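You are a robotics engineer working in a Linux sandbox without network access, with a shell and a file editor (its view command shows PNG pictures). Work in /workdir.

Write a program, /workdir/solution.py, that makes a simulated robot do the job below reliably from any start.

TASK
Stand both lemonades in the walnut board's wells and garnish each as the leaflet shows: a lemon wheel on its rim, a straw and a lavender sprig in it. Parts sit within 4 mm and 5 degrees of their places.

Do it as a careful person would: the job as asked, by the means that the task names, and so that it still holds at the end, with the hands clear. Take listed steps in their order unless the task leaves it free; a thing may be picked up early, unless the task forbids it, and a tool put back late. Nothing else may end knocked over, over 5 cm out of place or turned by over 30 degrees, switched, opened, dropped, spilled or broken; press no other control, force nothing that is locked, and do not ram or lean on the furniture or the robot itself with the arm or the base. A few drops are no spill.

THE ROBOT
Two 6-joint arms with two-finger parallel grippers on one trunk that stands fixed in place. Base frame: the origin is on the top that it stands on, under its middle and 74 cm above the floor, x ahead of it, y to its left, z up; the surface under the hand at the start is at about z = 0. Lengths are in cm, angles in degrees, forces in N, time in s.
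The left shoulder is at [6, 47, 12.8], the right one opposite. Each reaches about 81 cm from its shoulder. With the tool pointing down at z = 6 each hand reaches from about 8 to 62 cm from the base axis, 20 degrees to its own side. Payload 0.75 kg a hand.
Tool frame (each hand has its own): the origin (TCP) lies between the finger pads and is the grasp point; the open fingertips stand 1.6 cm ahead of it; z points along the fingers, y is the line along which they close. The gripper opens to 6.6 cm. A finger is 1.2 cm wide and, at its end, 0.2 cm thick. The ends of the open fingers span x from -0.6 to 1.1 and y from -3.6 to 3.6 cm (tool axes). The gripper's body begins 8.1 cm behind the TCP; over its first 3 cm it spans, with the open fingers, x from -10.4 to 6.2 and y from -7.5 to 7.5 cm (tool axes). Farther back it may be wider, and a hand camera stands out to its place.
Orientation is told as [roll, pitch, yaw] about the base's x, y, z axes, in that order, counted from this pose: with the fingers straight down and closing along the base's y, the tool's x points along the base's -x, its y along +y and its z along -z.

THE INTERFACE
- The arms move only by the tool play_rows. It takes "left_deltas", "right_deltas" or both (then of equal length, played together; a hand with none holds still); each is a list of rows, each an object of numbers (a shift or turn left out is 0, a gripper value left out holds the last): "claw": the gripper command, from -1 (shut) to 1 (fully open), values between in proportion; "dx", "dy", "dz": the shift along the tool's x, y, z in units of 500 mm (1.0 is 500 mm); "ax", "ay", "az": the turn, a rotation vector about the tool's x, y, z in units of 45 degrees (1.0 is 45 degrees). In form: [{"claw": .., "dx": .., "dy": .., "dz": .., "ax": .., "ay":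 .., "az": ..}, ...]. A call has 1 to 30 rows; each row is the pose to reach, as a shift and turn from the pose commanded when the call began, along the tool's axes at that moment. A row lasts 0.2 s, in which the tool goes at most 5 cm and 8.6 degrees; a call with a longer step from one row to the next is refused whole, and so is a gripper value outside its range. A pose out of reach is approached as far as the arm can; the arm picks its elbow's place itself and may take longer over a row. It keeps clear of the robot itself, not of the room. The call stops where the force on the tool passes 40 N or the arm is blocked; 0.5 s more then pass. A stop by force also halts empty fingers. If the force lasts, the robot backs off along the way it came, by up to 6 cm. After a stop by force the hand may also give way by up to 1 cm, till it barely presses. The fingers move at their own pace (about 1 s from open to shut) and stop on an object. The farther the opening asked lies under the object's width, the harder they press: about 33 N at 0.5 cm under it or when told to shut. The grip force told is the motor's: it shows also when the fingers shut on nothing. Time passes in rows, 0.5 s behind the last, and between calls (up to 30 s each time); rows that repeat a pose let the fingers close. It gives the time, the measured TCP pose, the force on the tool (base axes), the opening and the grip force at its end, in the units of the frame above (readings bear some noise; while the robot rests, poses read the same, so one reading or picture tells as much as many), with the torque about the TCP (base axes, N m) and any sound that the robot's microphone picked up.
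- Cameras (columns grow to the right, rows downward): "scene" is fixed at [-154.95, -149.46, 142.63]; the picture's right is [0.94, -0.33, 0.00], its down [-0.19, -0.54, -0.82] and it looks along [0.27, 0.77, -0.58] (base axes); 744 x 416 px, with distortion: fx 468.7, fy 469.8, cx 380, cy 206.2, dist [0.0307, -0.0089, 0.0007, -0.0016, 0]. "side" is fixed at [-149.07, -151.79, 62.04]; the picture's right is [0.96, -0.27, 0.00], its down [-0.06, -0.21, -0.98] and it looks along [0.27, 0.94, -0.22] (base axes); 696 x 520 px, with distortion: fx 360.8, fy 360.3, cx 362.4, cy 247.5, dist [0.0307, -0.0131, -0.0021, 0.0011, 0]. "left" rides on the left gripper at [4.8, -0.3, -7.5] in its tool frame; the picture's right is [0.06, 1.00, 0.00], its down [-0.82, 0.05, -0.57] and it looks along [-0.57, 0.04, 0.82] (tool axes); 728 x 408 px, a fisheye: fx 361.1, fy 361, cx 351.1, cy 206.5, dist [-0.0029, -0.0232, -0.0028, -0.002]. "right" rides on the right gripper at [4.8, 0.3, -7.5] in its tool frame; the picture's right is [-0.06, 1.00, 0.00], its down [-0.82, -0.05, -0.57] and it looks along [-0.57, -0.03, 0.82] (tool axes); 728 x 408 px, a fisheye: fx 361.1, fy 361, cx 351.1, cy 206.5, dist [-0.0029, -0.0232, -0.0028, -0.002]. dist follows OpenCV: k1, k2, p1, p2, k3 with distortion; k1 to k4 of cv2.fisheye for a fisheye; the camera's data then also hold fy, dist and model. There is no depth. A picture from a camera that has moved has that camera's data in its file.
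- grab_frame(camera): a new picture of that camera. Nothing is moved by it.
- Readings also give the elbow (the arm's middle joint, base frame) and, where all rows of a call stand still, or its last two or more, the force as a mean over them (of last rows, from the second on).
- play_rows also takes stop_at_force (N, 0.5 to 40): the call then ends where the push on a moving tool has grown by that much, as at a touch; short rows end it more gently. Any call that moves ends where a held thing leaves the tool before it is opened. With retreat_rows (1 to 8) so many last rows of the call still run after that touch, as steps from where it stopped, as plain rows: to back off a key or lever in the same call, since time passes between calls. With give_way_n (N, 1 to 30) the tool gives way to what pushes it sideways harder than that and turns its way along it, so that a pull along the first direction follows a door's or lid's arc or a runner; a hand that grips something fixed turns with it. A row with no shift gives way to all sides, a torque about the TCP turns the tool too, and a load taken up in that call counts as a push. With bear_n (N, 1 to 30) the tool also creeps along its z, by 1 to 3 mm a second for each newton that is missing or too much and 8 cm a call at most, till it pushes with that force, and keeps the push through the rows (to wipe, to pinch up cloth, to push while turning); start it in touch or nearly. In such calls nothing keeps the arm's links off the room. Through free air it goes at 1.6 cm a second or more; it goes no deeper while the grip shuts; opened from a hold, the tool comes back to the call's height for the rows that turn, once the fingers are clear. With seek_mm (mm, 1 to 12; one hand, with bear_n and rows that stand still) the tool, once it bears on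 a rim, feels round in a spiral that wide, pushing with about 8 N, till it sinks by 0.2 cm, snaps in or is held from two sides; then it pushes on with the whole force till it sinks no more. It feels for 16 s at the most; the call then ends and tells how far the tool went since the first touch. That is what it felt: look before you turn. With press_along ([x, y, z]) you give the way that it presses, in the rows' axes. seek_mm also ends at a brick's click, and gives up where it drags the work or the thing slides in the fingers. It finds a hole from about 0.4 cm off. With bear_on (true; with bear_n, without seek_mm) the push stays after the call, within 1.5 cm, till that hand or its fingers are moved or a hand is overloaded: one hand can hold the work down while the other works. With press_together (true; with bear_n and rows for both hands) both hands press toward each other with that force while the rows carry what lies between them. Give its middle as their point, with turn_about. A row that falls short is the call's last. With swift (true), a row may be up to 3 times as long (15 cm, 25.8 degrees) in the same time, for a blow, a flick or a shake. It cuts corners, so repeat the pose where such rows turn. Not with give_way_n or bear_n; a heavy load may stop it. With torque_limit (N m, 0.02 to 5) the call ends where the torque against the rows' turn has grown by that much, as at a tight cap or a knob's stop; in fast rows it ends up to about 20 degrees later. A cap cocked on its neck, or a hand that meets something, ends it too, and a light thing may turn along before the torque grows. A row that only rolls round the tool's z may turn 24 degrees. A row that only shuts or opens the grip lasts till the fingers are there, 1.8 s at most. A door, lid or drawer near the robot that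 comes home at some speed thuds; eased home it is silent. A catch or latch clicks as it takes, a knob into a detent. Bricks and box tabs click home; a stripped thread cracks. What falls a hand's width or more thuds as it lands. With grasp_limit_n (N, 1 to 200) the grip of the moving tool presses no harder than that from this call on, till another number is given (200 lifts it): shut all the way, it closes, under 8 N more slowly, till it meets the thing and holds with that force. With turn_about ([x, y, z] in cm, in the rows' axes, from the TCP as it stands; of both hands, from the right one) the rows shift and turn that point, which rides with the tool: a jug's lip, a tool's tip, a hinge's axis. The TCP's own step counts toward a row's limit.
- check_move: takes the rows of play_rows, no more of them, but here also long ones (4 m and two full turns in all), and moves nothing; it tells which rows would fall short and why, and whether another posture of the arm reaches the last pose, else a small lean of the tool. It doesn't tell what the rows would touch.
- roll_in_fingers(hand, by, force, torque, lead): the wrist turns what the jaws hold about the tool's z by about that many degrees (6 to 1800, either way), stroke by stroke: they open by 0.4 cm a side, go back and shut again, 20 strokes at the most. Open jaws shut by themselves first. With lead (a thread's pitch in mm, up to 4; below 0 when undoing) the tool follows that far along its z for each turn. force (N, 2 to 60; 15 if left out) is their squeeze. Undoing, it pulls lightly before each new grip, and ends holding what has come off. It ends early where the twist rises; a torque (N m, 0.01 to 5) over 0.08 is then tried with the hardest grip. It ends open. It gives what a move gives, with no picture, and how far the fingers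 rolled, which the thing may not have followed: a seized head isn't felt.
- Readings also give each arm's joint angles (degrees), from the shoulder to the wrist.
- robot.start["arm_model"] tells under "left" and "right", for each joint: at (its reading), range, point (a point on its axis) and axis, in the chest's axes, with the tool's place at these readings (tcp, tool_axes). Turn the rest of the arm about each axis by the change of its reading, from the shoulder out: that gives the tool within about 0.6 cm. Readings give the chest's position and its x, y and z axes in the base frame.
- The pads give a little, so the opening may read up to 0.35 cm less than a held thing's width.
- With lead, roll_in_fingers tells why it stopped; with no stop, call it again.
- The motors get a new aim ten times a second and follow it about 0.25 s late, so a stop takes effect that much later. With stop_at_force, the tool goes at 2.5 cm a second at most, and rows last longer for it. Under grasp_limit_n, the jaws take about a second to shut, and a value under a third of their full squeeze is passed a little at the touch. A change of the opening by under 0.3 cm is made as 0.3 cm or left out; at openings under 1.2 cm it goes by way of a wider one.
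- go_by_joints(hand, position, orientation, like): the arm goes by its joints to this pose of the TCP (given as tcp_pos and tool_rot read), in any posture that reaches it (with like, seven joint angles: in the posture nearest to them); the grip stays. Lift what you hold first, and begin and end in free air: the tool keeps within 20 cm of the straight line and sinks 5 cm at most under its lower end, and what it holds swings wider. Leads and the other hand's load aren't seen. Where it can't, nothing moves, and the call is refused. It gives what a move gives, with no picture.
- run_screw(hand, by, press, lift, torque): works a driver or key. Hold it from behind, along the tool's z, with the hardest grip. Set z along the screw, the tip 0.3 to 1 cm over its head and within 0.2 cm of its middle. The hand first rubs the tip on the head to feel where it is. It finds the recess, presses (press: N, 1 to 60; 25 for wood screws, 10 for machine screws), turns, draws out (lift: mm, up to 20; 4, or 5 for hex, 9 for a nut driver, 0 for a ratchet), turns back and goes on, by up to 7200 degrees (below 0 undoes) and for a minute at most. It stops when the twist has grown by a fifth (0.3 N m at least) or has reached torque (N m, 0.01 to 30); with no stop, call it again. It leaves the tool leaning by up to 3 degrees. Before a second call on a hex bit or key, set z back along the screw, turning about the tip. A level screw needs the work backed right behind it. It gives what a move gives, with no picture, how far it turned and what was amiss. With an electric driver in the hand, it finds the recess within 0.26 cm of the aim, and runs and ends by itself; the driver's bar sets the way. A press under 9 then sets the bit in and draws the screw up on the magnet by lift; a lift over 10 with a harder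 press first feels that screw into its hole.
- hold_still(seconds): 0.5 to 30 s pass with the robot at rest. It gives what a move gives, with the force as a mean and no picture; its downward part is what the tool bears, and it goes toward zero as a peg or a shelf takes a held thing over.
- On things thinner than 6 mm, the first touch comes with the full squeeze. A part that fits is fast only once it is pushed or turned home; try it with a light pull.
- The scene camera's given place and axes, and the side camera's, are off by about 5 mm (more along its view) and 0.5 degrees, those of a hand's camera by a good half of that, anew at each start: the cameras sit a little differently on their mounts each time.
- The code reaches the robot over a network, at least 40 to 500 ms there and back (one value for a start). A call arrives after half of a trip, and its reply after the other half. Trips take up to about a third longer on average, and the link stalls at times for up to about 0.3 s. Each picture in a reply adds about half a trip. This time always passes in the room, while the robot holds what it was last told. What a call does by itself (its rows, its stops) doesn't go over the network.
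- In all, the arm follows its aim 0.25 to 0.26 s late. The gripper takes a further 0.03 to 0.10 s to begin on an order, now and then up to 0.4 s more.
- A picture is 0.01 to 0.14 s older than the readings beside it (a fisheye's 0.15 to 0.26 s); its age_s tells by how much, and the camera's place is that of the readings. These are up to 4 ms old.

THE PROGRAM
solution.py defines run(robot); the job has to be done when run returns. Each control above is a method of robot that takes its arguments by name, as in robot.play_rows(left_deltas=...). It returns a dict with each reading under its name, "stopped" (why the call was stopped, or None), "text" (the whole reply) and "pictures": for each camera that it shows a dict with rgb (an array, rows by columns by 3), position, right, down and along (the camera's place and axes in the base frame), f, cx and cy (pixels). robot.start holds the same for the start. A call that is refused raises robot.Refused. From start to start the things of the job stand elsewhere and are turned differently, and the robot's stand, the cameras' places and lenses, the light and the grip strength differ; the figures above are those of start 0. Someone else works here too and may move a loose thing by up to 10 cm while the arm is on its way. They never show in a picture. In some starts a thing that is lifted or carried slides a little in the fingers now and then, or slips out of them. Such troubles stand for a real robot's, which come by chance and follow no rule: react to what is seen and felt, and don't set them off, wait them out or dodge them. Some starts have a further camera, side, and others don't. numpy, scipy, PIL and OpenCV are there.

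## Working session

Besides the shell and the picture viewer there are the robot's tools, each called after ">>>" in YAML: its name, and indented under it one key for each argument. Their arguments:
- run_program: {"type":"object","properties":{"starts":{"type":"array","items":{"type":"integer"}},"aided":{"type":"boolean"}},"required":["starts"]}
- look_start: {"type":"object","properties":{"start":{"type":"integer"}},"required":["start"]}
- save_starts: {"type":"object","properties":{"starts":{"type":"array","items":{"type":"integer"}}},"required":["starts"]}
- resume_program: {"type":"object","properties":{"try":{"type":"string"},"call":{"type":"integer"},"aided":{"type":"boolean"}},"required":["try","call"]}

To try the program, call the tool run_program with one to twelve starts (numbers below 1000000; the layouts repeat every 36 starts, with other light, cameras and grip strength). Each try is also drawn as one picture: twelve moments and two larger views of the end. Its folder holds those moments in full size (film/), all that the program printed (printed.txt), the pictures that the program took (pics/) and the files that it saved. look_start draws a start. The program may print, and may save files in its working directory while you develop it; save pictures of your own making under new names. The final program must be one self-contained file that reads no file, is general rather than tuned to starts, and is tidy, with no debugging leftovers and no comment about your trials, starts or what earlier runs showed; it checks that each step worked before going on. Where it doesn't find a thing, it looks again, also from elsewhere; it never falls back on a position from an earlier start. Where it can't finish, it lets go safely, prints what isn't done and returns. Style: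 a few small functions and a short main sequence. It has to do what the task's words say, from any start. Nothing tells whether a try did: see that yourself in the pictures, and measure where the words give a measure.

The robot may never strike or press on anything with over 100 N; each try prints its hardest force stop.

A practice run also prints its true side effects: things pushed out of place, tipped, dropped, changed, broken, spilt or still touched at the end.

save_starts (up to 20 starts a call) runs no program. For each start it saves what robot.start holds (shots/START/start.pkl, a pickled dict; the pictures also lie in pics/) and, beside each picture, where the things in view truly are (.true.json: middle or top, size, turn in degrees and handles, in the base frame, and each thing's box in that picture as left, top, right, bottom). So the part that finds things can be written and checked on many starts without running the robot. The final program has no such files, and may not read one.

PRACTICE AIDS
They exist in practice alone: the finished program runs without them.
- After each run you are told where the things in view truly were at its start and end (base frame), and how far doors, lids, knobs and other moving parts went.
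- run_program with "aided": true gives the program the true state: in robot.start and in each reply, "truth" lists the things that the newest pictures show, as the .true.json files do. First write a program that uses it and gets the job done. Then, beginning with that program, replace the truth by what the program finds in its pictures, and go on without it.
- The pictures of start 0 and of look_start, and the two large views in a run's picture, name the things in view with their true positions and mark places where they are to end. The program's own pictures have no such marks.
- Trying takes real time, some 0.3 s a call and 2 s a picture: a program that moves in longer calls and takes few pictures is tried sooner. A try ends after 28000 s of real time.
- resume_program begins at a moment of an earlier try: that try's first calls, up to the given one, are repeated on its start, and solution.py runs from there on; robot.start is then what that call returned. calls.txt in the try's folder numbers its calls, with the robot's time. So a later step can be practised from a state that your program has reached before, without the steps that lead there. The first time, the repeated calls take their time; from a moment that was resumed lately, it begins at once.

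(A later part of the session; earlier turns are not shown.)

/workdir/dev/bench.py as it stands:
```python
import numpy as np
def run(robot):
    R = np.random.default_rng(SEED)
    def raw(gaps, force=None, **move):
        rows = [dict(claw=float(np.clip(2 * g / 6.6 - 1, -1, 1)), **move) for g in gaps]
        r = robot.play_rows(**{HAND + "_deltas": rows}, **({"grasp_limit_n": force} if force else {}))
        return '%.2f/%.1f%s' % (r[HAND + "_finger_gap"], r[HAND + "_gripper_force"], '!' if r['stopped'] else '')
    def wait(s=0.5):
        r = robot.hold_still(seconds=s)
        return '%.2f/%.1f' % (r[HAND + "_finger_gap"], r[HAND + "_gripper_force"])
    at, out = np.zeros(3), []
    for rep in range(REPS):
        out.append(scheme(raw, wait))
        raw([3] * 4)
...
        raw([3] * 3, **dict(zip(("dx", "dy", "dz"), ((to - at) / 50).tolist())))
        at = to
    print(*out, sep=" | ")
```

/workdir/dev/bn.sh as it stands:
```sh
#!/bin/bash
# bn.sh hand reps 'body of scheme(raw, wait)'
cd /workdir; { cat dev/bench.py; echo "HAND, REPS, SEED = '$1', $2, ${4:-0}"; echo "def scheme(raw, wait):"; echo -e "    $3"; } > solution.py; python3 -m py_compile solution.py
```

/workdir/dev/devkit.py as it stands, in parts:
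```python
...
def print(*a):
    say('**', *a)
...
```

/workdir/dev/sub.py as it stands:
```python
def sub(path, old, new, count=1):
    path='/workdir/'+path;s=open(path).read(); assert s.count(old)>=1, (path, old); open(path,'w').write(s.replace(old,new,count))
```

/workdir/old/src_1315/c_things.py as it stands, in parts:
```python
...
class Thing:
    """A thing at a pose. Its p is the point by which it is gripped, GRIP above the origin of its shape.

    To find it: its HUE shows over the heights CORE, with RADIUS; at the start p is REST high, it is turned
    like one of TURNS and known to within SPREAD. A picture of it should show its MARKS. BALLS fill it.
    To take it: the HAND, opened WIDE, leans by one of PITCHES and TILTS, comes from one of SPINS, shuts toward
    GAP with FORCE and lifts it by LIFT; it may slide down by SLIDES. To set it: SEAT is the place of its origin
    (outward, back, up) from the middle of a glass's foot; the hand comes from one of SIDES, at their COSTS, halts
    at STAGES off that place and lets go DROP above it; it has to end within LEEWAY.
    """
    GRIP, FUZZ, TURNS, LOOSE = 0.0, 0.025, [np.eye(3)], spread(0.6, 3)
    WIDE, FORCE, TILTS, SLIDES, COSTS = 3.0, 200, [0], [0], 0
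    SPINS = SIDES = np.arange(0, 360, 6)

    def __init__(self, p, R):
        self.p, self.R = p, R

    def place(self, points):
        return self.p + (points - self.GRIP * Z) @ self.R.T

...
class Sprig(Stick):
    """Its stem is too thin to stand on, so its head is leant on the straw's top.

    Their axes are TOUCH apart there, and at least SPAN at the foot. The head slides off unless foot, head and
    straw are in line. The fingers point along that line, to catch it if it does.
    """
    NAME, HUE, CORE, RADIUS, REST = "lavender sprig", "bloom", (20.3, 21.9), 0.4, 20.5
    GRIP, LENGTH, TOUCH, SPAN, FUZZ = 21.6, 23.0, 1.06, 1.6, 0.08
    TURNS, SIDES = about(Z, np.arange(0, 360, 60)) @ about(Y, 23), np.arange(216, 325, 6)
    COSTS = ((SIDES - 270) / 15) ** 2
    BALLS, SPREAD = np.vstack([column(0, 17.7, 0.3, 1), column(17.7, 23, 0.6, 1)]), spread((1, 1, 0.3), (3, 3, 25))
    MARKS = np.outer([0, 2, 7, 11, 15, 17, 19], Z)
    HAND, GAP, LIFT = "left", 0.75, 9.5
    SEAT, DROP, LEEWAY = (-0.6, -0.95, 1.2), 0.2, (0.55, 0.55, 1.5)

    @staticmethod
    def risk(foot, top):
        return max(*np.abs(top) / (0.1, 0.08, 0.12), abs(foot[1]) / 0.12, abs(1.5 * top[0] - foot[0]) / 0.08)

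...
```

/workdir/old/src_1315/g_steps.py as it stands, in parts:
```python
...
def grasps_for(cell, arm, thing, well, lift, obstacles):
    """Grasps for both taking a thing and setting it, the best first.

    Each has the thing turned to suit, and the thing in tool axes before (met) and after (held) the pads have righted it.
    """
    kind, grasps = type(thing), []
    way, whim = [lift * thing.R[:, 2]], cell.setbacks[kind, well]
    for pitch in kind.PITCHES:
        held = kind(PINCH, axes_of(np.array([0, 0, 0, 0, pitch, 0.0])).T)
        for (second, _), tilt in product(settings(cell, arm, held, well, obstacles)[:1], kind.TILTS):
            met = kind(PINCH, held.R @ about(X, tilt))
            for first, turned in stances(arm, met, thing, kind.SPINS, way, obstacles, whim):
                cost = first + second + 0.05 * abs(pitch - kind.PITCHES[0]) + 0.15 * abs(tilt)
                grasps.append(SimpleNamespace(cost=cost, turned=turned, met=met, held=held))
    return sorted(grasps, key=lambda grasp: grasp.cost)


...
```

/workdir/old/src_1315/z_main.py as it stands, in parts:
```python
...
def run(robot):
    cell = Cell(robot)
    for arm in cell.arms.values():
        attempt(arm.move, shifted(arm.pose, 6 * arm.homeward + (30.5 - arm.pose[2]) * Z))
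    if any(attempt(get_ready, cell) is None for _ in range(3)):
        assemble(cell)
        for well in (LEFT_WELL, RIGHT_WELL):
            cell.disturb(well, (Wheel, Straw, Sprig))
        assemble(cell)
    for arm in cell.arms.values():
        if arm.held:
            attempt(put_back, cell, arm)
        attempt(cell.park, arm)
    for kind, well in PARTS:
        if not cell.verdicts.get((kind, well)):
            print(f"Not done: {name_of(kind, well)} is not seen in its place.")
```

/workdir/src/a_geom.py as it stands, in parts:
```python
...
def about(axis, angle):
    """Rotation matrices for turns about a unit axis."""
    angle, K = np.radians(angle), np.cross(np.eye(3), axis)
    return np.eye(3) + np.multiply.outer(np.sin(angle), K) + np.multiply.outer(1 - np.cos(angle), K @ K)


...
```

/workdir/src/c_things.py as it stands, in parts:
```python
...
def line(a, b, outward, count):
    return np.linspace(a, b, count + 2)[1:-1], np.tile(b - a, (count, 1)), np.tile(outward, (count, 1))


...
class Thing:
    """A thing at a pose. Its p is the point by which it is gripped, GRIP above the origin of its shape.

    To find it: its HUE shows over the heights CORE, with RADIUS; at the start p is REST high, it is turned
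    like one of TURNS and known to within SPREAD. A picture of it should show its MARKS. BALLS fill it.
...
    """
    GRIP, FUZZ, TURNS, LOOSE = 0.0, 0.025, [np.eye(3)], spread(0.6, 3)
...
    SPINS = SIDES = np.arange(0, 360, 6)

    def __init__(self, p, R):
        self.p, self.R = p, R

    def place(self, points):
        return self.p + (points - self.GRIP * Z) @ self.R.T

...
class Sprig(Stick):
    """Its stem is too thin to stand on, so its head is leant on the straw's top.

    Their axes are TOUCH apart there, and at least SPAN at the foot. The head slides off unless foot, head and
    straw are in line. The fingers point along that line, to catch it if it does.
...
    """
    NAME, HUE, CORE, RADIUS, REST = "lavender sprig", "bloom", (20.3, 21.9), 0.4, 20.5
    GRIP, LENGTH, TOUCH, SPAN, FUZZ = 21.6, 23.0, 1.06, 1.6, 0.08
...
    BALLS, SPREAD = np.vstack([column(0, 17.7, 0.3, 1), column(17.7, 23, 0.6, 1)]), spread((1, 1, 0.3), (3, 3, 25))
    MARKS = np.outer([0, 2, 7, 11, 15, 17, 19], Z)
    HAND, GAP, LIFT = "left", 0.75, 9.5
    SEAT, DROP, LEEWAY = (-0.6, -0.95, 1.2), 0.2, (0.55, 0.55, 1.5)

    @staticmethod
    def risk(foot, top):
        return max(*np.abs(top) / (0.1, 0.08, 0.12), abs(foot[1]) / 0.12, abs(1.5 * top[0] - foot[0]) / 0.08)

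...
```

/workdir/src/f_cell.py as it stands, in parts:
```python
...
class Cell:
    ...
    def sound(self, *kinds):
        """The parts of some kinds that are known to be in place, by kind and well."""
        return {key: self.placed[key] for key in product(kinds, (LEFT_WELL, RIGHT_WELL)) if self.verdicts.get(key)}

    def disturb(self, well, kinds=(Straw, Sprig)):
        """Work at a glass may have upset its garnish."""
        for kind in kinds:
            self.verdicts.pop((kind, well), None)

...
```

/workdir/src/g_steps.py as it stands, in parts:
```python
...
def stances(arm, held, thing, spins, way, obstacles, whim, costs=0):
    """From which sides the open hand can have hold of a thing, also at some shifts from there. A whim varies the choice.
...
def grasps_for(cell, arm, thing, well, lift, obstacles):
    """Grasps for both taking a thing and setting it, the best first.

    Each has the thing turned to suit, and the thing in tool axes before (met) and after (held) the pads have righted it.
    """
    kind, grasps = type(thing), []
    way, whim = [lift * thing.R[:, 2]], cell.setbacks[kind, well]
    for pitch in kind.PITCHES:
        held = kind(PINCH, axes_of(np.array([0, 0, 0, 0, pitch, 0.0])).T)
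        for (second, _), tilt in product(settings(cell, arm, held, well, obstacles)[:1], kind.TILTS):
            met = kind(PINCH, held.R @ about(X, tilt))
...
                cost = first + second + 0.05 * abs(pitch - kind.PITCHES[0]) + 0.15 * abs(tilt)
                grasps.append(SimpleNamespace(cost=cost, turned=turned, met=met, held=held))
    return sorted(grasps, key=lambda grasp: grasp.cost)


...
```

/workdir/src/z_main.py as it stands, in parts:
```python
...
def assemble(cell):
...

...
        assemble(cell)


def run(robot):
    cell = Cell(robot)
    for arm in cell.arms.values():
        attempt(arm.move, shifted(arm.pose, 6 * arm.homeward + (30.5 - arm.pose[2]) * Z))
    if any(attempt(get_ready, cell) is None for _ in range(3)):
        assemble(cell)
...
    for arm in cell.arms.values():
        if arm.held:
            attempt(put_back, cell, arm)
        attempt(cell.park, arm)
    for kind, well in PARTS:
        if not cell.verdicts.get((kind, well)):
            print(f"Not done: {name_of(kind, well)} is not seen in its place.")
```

View /tmp/v.png

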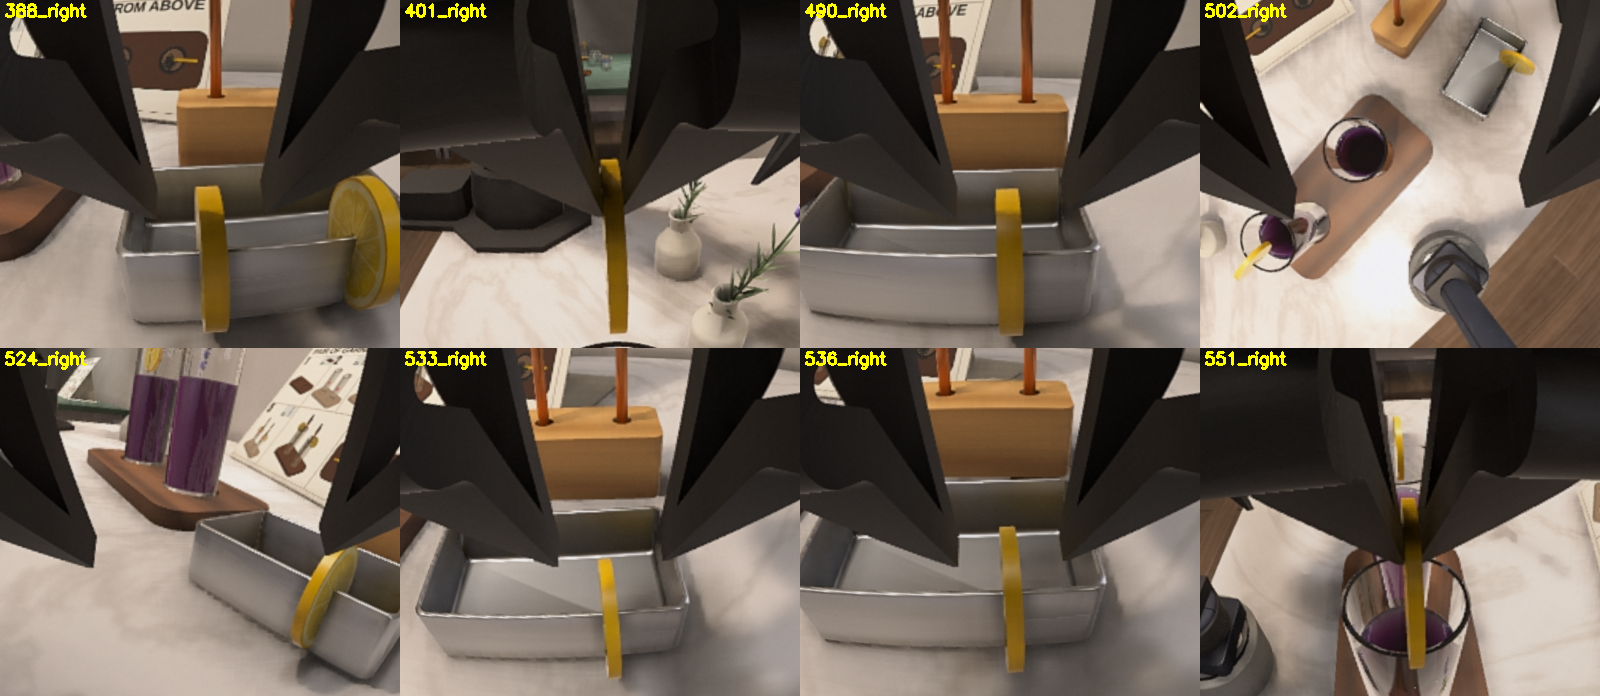

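```bash
cd /workdir; cp -r src old/src_1315; python3 - <<'EOF'
import sys; sys.path.insert(0,'dev')
from sub import sub
sub('src/c_things.py','''    To take it: the HAND, opened WIDE, leans by one of PITCHES and TILTS, comes from one of SPINS, shuts toward
    GAP with FORCE and lifts it by LIFT; it may slide down by SLIDES. To set it: SEAT is the place of its origin
    (outward, back, up) from the middle of a glass's foot; the hand comes from one of SIDES, at their COSTS, halts
    at STAGES off that place and lets go DROP above it; it has to end within LEEWAY.''',
'''    To take it: the HAND, opened WIDE, leans by one of PITCHES and TILTS, comes from one of SPINS, at their HARMS,
    shuts toward GAP with FORCE and lifts it by LIFT; it may slide down by SLIDES. To set it: SEAT is the place of its
    origin (outward, back, up) from the middle of a glass's foot; the hand comes from one of SIDES, at their COSTS,
    halts at STAGES off that place and lets go DROP above it; it has to end within LEEWAY.''')
sub('src/c_things.py','WIDE, FORCE, TILTS, SLIDES, COSTS = 3.0, 200, [0], [0], 0','WIDE, FORCE, TILTS, SLIDES, HARMS, COSTS = 3.0, 200, [0], [0], 0, 0')
sub('src/c_things.py','''    straw are in line. The fingers point along that line, to catch it if it does.
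''','''    straw are in line. The fingers point along that line, to catch it if it does.
    The head bears a squeeze along its x or y, but not between the two.
''')
sub('src/c_things.py','''    TURNS, SIDES = about(Z, np.arange(0, 360, 60)) @ about(Y, 23), np.arange(216, 325, 6)
    COSTS = ((SIDES - 270) / 15) ** 2
''','''    TURNS, SIDES = about(Z, np.arange(0, 360, 60)) @ about(Y, 23) @ about(Z, -19), np.arange(216, 325, 6)
    HARMS, COSTS = 5 * np.sin(np.radians(2 * Thing.SPINS)) ** 4, ((SIDES - 270) / 15) ** 2
''')
sub('src/g_steps.py','stances(arm, met, thing, kind.SPINS, way, obstacles, whim):','stances(arm, met, thing, kind.SPINS, way, obstacles, whim, kind.HARMS):')
sub('src/z_main.py','''def run(robot):''','''def review(cell):
    """Check all the garnish and mend what is amiss, until a round has needed no mending."""
    setbacks = None
    while setbacks != cell.setbacks:
        setbacks = cell.setbacks.copy()
        for kind, well in cell.sound(Wheel, Straw, Sprig):
            cell.disturb(well, [kind])
        assemble(cell)


def run(robot):''')
sub('src/z_main.py','''        for well in (LEFT_WELL, RIGHT_WELL):
            cell.disturb(well, (Wheel, Straw, Sprig))
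        assemble(cell)
''','''        review(cell)
''')
EOF
cat > solution.py <<'EOF'
def run(robot):
    r = robot.start; print(r["right_finger_gap"], r["right_gripper_force"], r["right_tcp_pos"], r["right_tool_rot"])
EOF
```

```text
(no output)
```

>>> resume_program:
  try: "048_start48"
  call: 486

```text
start 48: the program ran to its end; ended at 867 s after 0 calls; force stops 0; side effects: none; picture: runs/073_start48/film.png
truly, at the start (base frame, cm): walnut serving board middle [17.1, 1.6, 0.9], turned -90.0 degrees; slim lemonade glass middle [7.5, 19.5, 7.5], turned -81.0 degrees; slit lemon wheel middle [10.1, -20.3, 3.2], turned 12.0 degrees; copper straw middle [25.5, -18.9, 10.6], turned -81.0 degrees; cut lavender sprig middle [27.4, 18.3, 11.2], turned -85.0 degrees; slim lemonade glass middle [17.9, 20.7, 7.5], turned -66.0 degrees; slit lemon wheel middle [11.2, -25.8, 3.2], turned 12.0 degrees; copper straw middle [26.3, -24.4, 10.6], turned -81.0 degrees; cut lavender sprig middle [25.8, 30.3, 11.2], turned -110.0 degrees; white bud vase middle [26.5, 20.7, 3.5], turned -84.0 degrees; leaflet middle [46.9, 0.6, 13.3], turned -104.0 degrees; bamboo straw holder middle [25.9, -21.6, 2.5], turned -81.0 degrees; white bud vase middle [25.5, 32.9, 3.5], turned -108.0 degrees; steel garnish dish middle [13.9, -22.4, 1.8], turned -78.0 degrees
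truly, at the end (base frame, cm): walnut serving board middle [17.1, 1.6, 0.9], turned -90.0 degrees; slim lemonade glass middle [16.9, -4.5, 8.3], turned -87.0 degrees; slit lemon wheel middle [17.2, 10.2, 15.4], turned 92.0 degrees; copper straw middle [25.5, -18.9, 10.6], turned -81.0 degrees; cut lavender sprig middle [27.1, 18.2, 11.2], turned -84.0 degrees; slim lemonade glass middle [17.2, 7.5, 8.3], turned -95.0 degrees; slit lemon wheel middle [11.2, -25.6, 3.2], turned 13.0 degrees; copper straw middle [26.3, -24.4, 10.6], turned -81.0 degrees; cut lavender sprig middle [25.9, 30.3, 11.2], turned -111.0 degrees; steel garnish dish middle [13.9, -22.4, 1.8], turned -78.0 degrees; bamboo straw holder middle [25.9, -21.6, 2.5], turned -81.0 degrees; white bud vase middle [25.5, 32.9, 3.5], turned -108.0 degrees; white bud vase middle [26.5, 20.7, 3.5], turned -84.0 degrees; leaflet middle [46.9, 0.6, 13.3], turned -104.0 degrees
2.89 0.1 [11.78, -25.4, 5.85] [-1.1, -21.0, 11.3]
```

```bash
cd /workdir; cp old/final_A.py solution.py
```

```text
(no output)
```

```bash
cd /workdir; dev/bn.sh right 1 'return raw([0]*8, 5) + " " + wait(1)'
```

```text
(no output)
```

>>> resume_program:
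  try: "048_start48"
  call: 486

```text
start 48: the program ran to its end; ended at 876 s after 4 calls; force stops 0; side effects: gn wheel2 broken; picture: runs/074_start48/film.png
truly, at the start (base frame, cm): walnut serving board middle [17.1, 1.6, 0.9], turned -90.0 degrees; slim lemonade glass middle [7.5, 19.5, 7.5], turned -81.0 degrees; slit lemon wheel middle [10.1, -20.3, 3.2], turned 12.0 degrees; copper straw middle [25.5, -18.9, 10.6], turned -81.0 degrees; cut lavender sprig middle [27.4, 18.3, 11.2], turned -85.0 degrees; slim lemonade glass middle [17.9, 20.7, 7.5], turned -66.0 degrees; slit lemon wheel middle [11.2, -25.8, 3.2], turned 12.0 degrees; copper straw middle [26.3, -24.4, 10.6], turned -81.0 degrees; cut lavender sprig middle [25.8, 30.3, 11.2], turned -110.0 degrees; white bud vase middle [26.5, 20.7, 3.5], turned -84.0 degrees; leaflet middle [46.9, 0.6, 13.3], turned -104.0 degrees; bamboo straw holder middle [25.9, -21.6, 2.5], turned -81.0 degrees; white bud vase middle [25.5, 32.9, 3.5], turned -108.0 degrees; steel garnish dish middle [13.9, -22.4, 1.8], turned -78.0 degrees
truly, at the end (base frame, cm): walnut serving board middle [17.1, 1.6, 0.9], turned -90.0 degrees; slim lemonade glass middle [16.9, -4.5, 8.3], turned -87.0 degrees; slit lemon wheel middle [17.2, 10.2, 15.4], turned 92.0 degrees; copper straw middle [25.5, -18.9, 10.6], turned -81.0 degrees; cut lavender sprig middle [27.1, 18.2, 11.2], turned -84.0 degrees; slim lemonade glass middle [17.2, 7.5, 8.3], turned -95.0 degrees; slit lemon wheel middle [11.1, -25.4, 3.2], turned 13.0 degrees; copper straw middle [26.3, -24.4, 10.6], turned -81.0 degrees; cut lavender sprig middle [25.9, 30.3, 11.2], turned -111.0 degrees; steel garnish dish middle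 [13.9, -22.4, 1.8], turned -78.0 degrees; bamboo straw holder middle [25.9, -21.6, 2.5], turned -81.0 degrees; white bud vase middle [25.5, 32.9, 3.5], turned -108.0 degrees; white bud vase middle [26.5, 20.7, 3.5], turned -84.0 degrees; leaflet middle [46.9, 0.6, 13.3], turned -104.0 degrees
0.35/6.0 0.35/6.3
```

```bash
cd /workdir; dev/bn.sh right 10 'return raw([0]*8, 2) + " " + wait(1)'; sed -i 's/\[0.3, 0.3, 0.2\]/[0.15, 0.1, 0.15]/' solution.py
```

```text
(no output)
```

>>> resume_program:
  try: "048_start48"
  call: 486

```text
start 48: the program ran to its end; ended at 957 s after 40 calls; force stops 0; side effects: gn wheel2 broken; picture: runs/075_start48/film.png
truly, at the start (base frame, cm): walnut serving board middle [17.1, 1.6, 0.9], turned -90.0 degrees; slim lemonade glass middle [7.5, 19.5, 7.5], turned -81.0 degrees; slit lemon wheel middle [10.1, -20.3, 3.2], turned 12.0 degrees; copper straw middle [25.5, -18.9, 10.6], turned -81.0 degrees; cut lavender sprig middle [27.4, 18.3, 11.2], turned -85.0 degrees; slim lemonade glass middle [17.9, 20.7, 7.5], turned -66.0 degrees; slit lemon wheel middle [11.2, -25.8, 3.2], turned 12.0 degrees; copper straw middle [26.3, -24.4, 10.6], turned -81.0 degrees; cut lavender sprig middle [25.8, 30.3, 11.2], turned -110.0 degrees; white bud vase middle [26.5, 20.7, 3.5], turned -84.0 degrees; leaflet middle [46.9, 0.6, 13.3], turned -104.0 degrees; bamboo straw holder middle [25.9, -21.6, 2.5], turned -81.0 degrees; white bud vase middle [25.5, 32.9, 3.5], turned -108.0 degrees; steel garnish dish middle [13.9, -22.4, 1.8], turned -78.0 degrees
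truly, at the end (base frame, cm): walnut serving board middle [17.1, 1.6, 0.9], turned -90.0 degrees; slim lemonade glass middle [16.9, -4.5, 8.3], turned -87.0 degrees; slit lemon wheel middle [17.2, 10.2, 15.4], turned 92.0 degrees; copper straw middle [25.5, -18.9, 10.6], turned -81.0 degrees; cut lavender sprig middle [27.1, 18.2, 11.2], turned -84.0 degrees; slim lemonade glass middle [17.2, 7.5, 8.3], turned -95.0 degrees; slit lemon wheel middle [11.0, -25.3, 3.2], turned 13.0 degrees; copper straw middle [26.3, -24.4, 10.6], turned -81.0 degrees; cut lavender sprig middle [25.9, 30.3, 11.2], turned -111.0 degrees; steel garnish dish middle [13.9, -22.4, 1.8], turned -78.0 degrees; bamboo straw holder middle [25.9, -21.6, 2.5], turned -81.0 degrees; white bud vase middle [25.5, 32.9, 3.5], turned -108.0 degrees; white bud vase middle [26.5, 20.7, 3.5], turned -84.0 degrees; leaflet middle [46.9, 0.6, 13.3], turned -104.0 degrees
0.46/2.1 0.46/2.4 | 0.35/4.1 0.35/4.2 | 0.32/3.6 0.32/3.9 | 0.32/3.7 0.32/4.2 | 0.32/3.9 0.32/3.5 | 0.32/3.5 0.32/3.7 | 0.32/3.8 0.32/3.4 | 0.32/3.6 0.32/3.8 | 0.32/4.9 0.32/4.2 | 0.32/3.3 0.32/3.5
```

```bash
cd /workdir; cp old/final_A.py solution.py
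```

```text
(no output)
```

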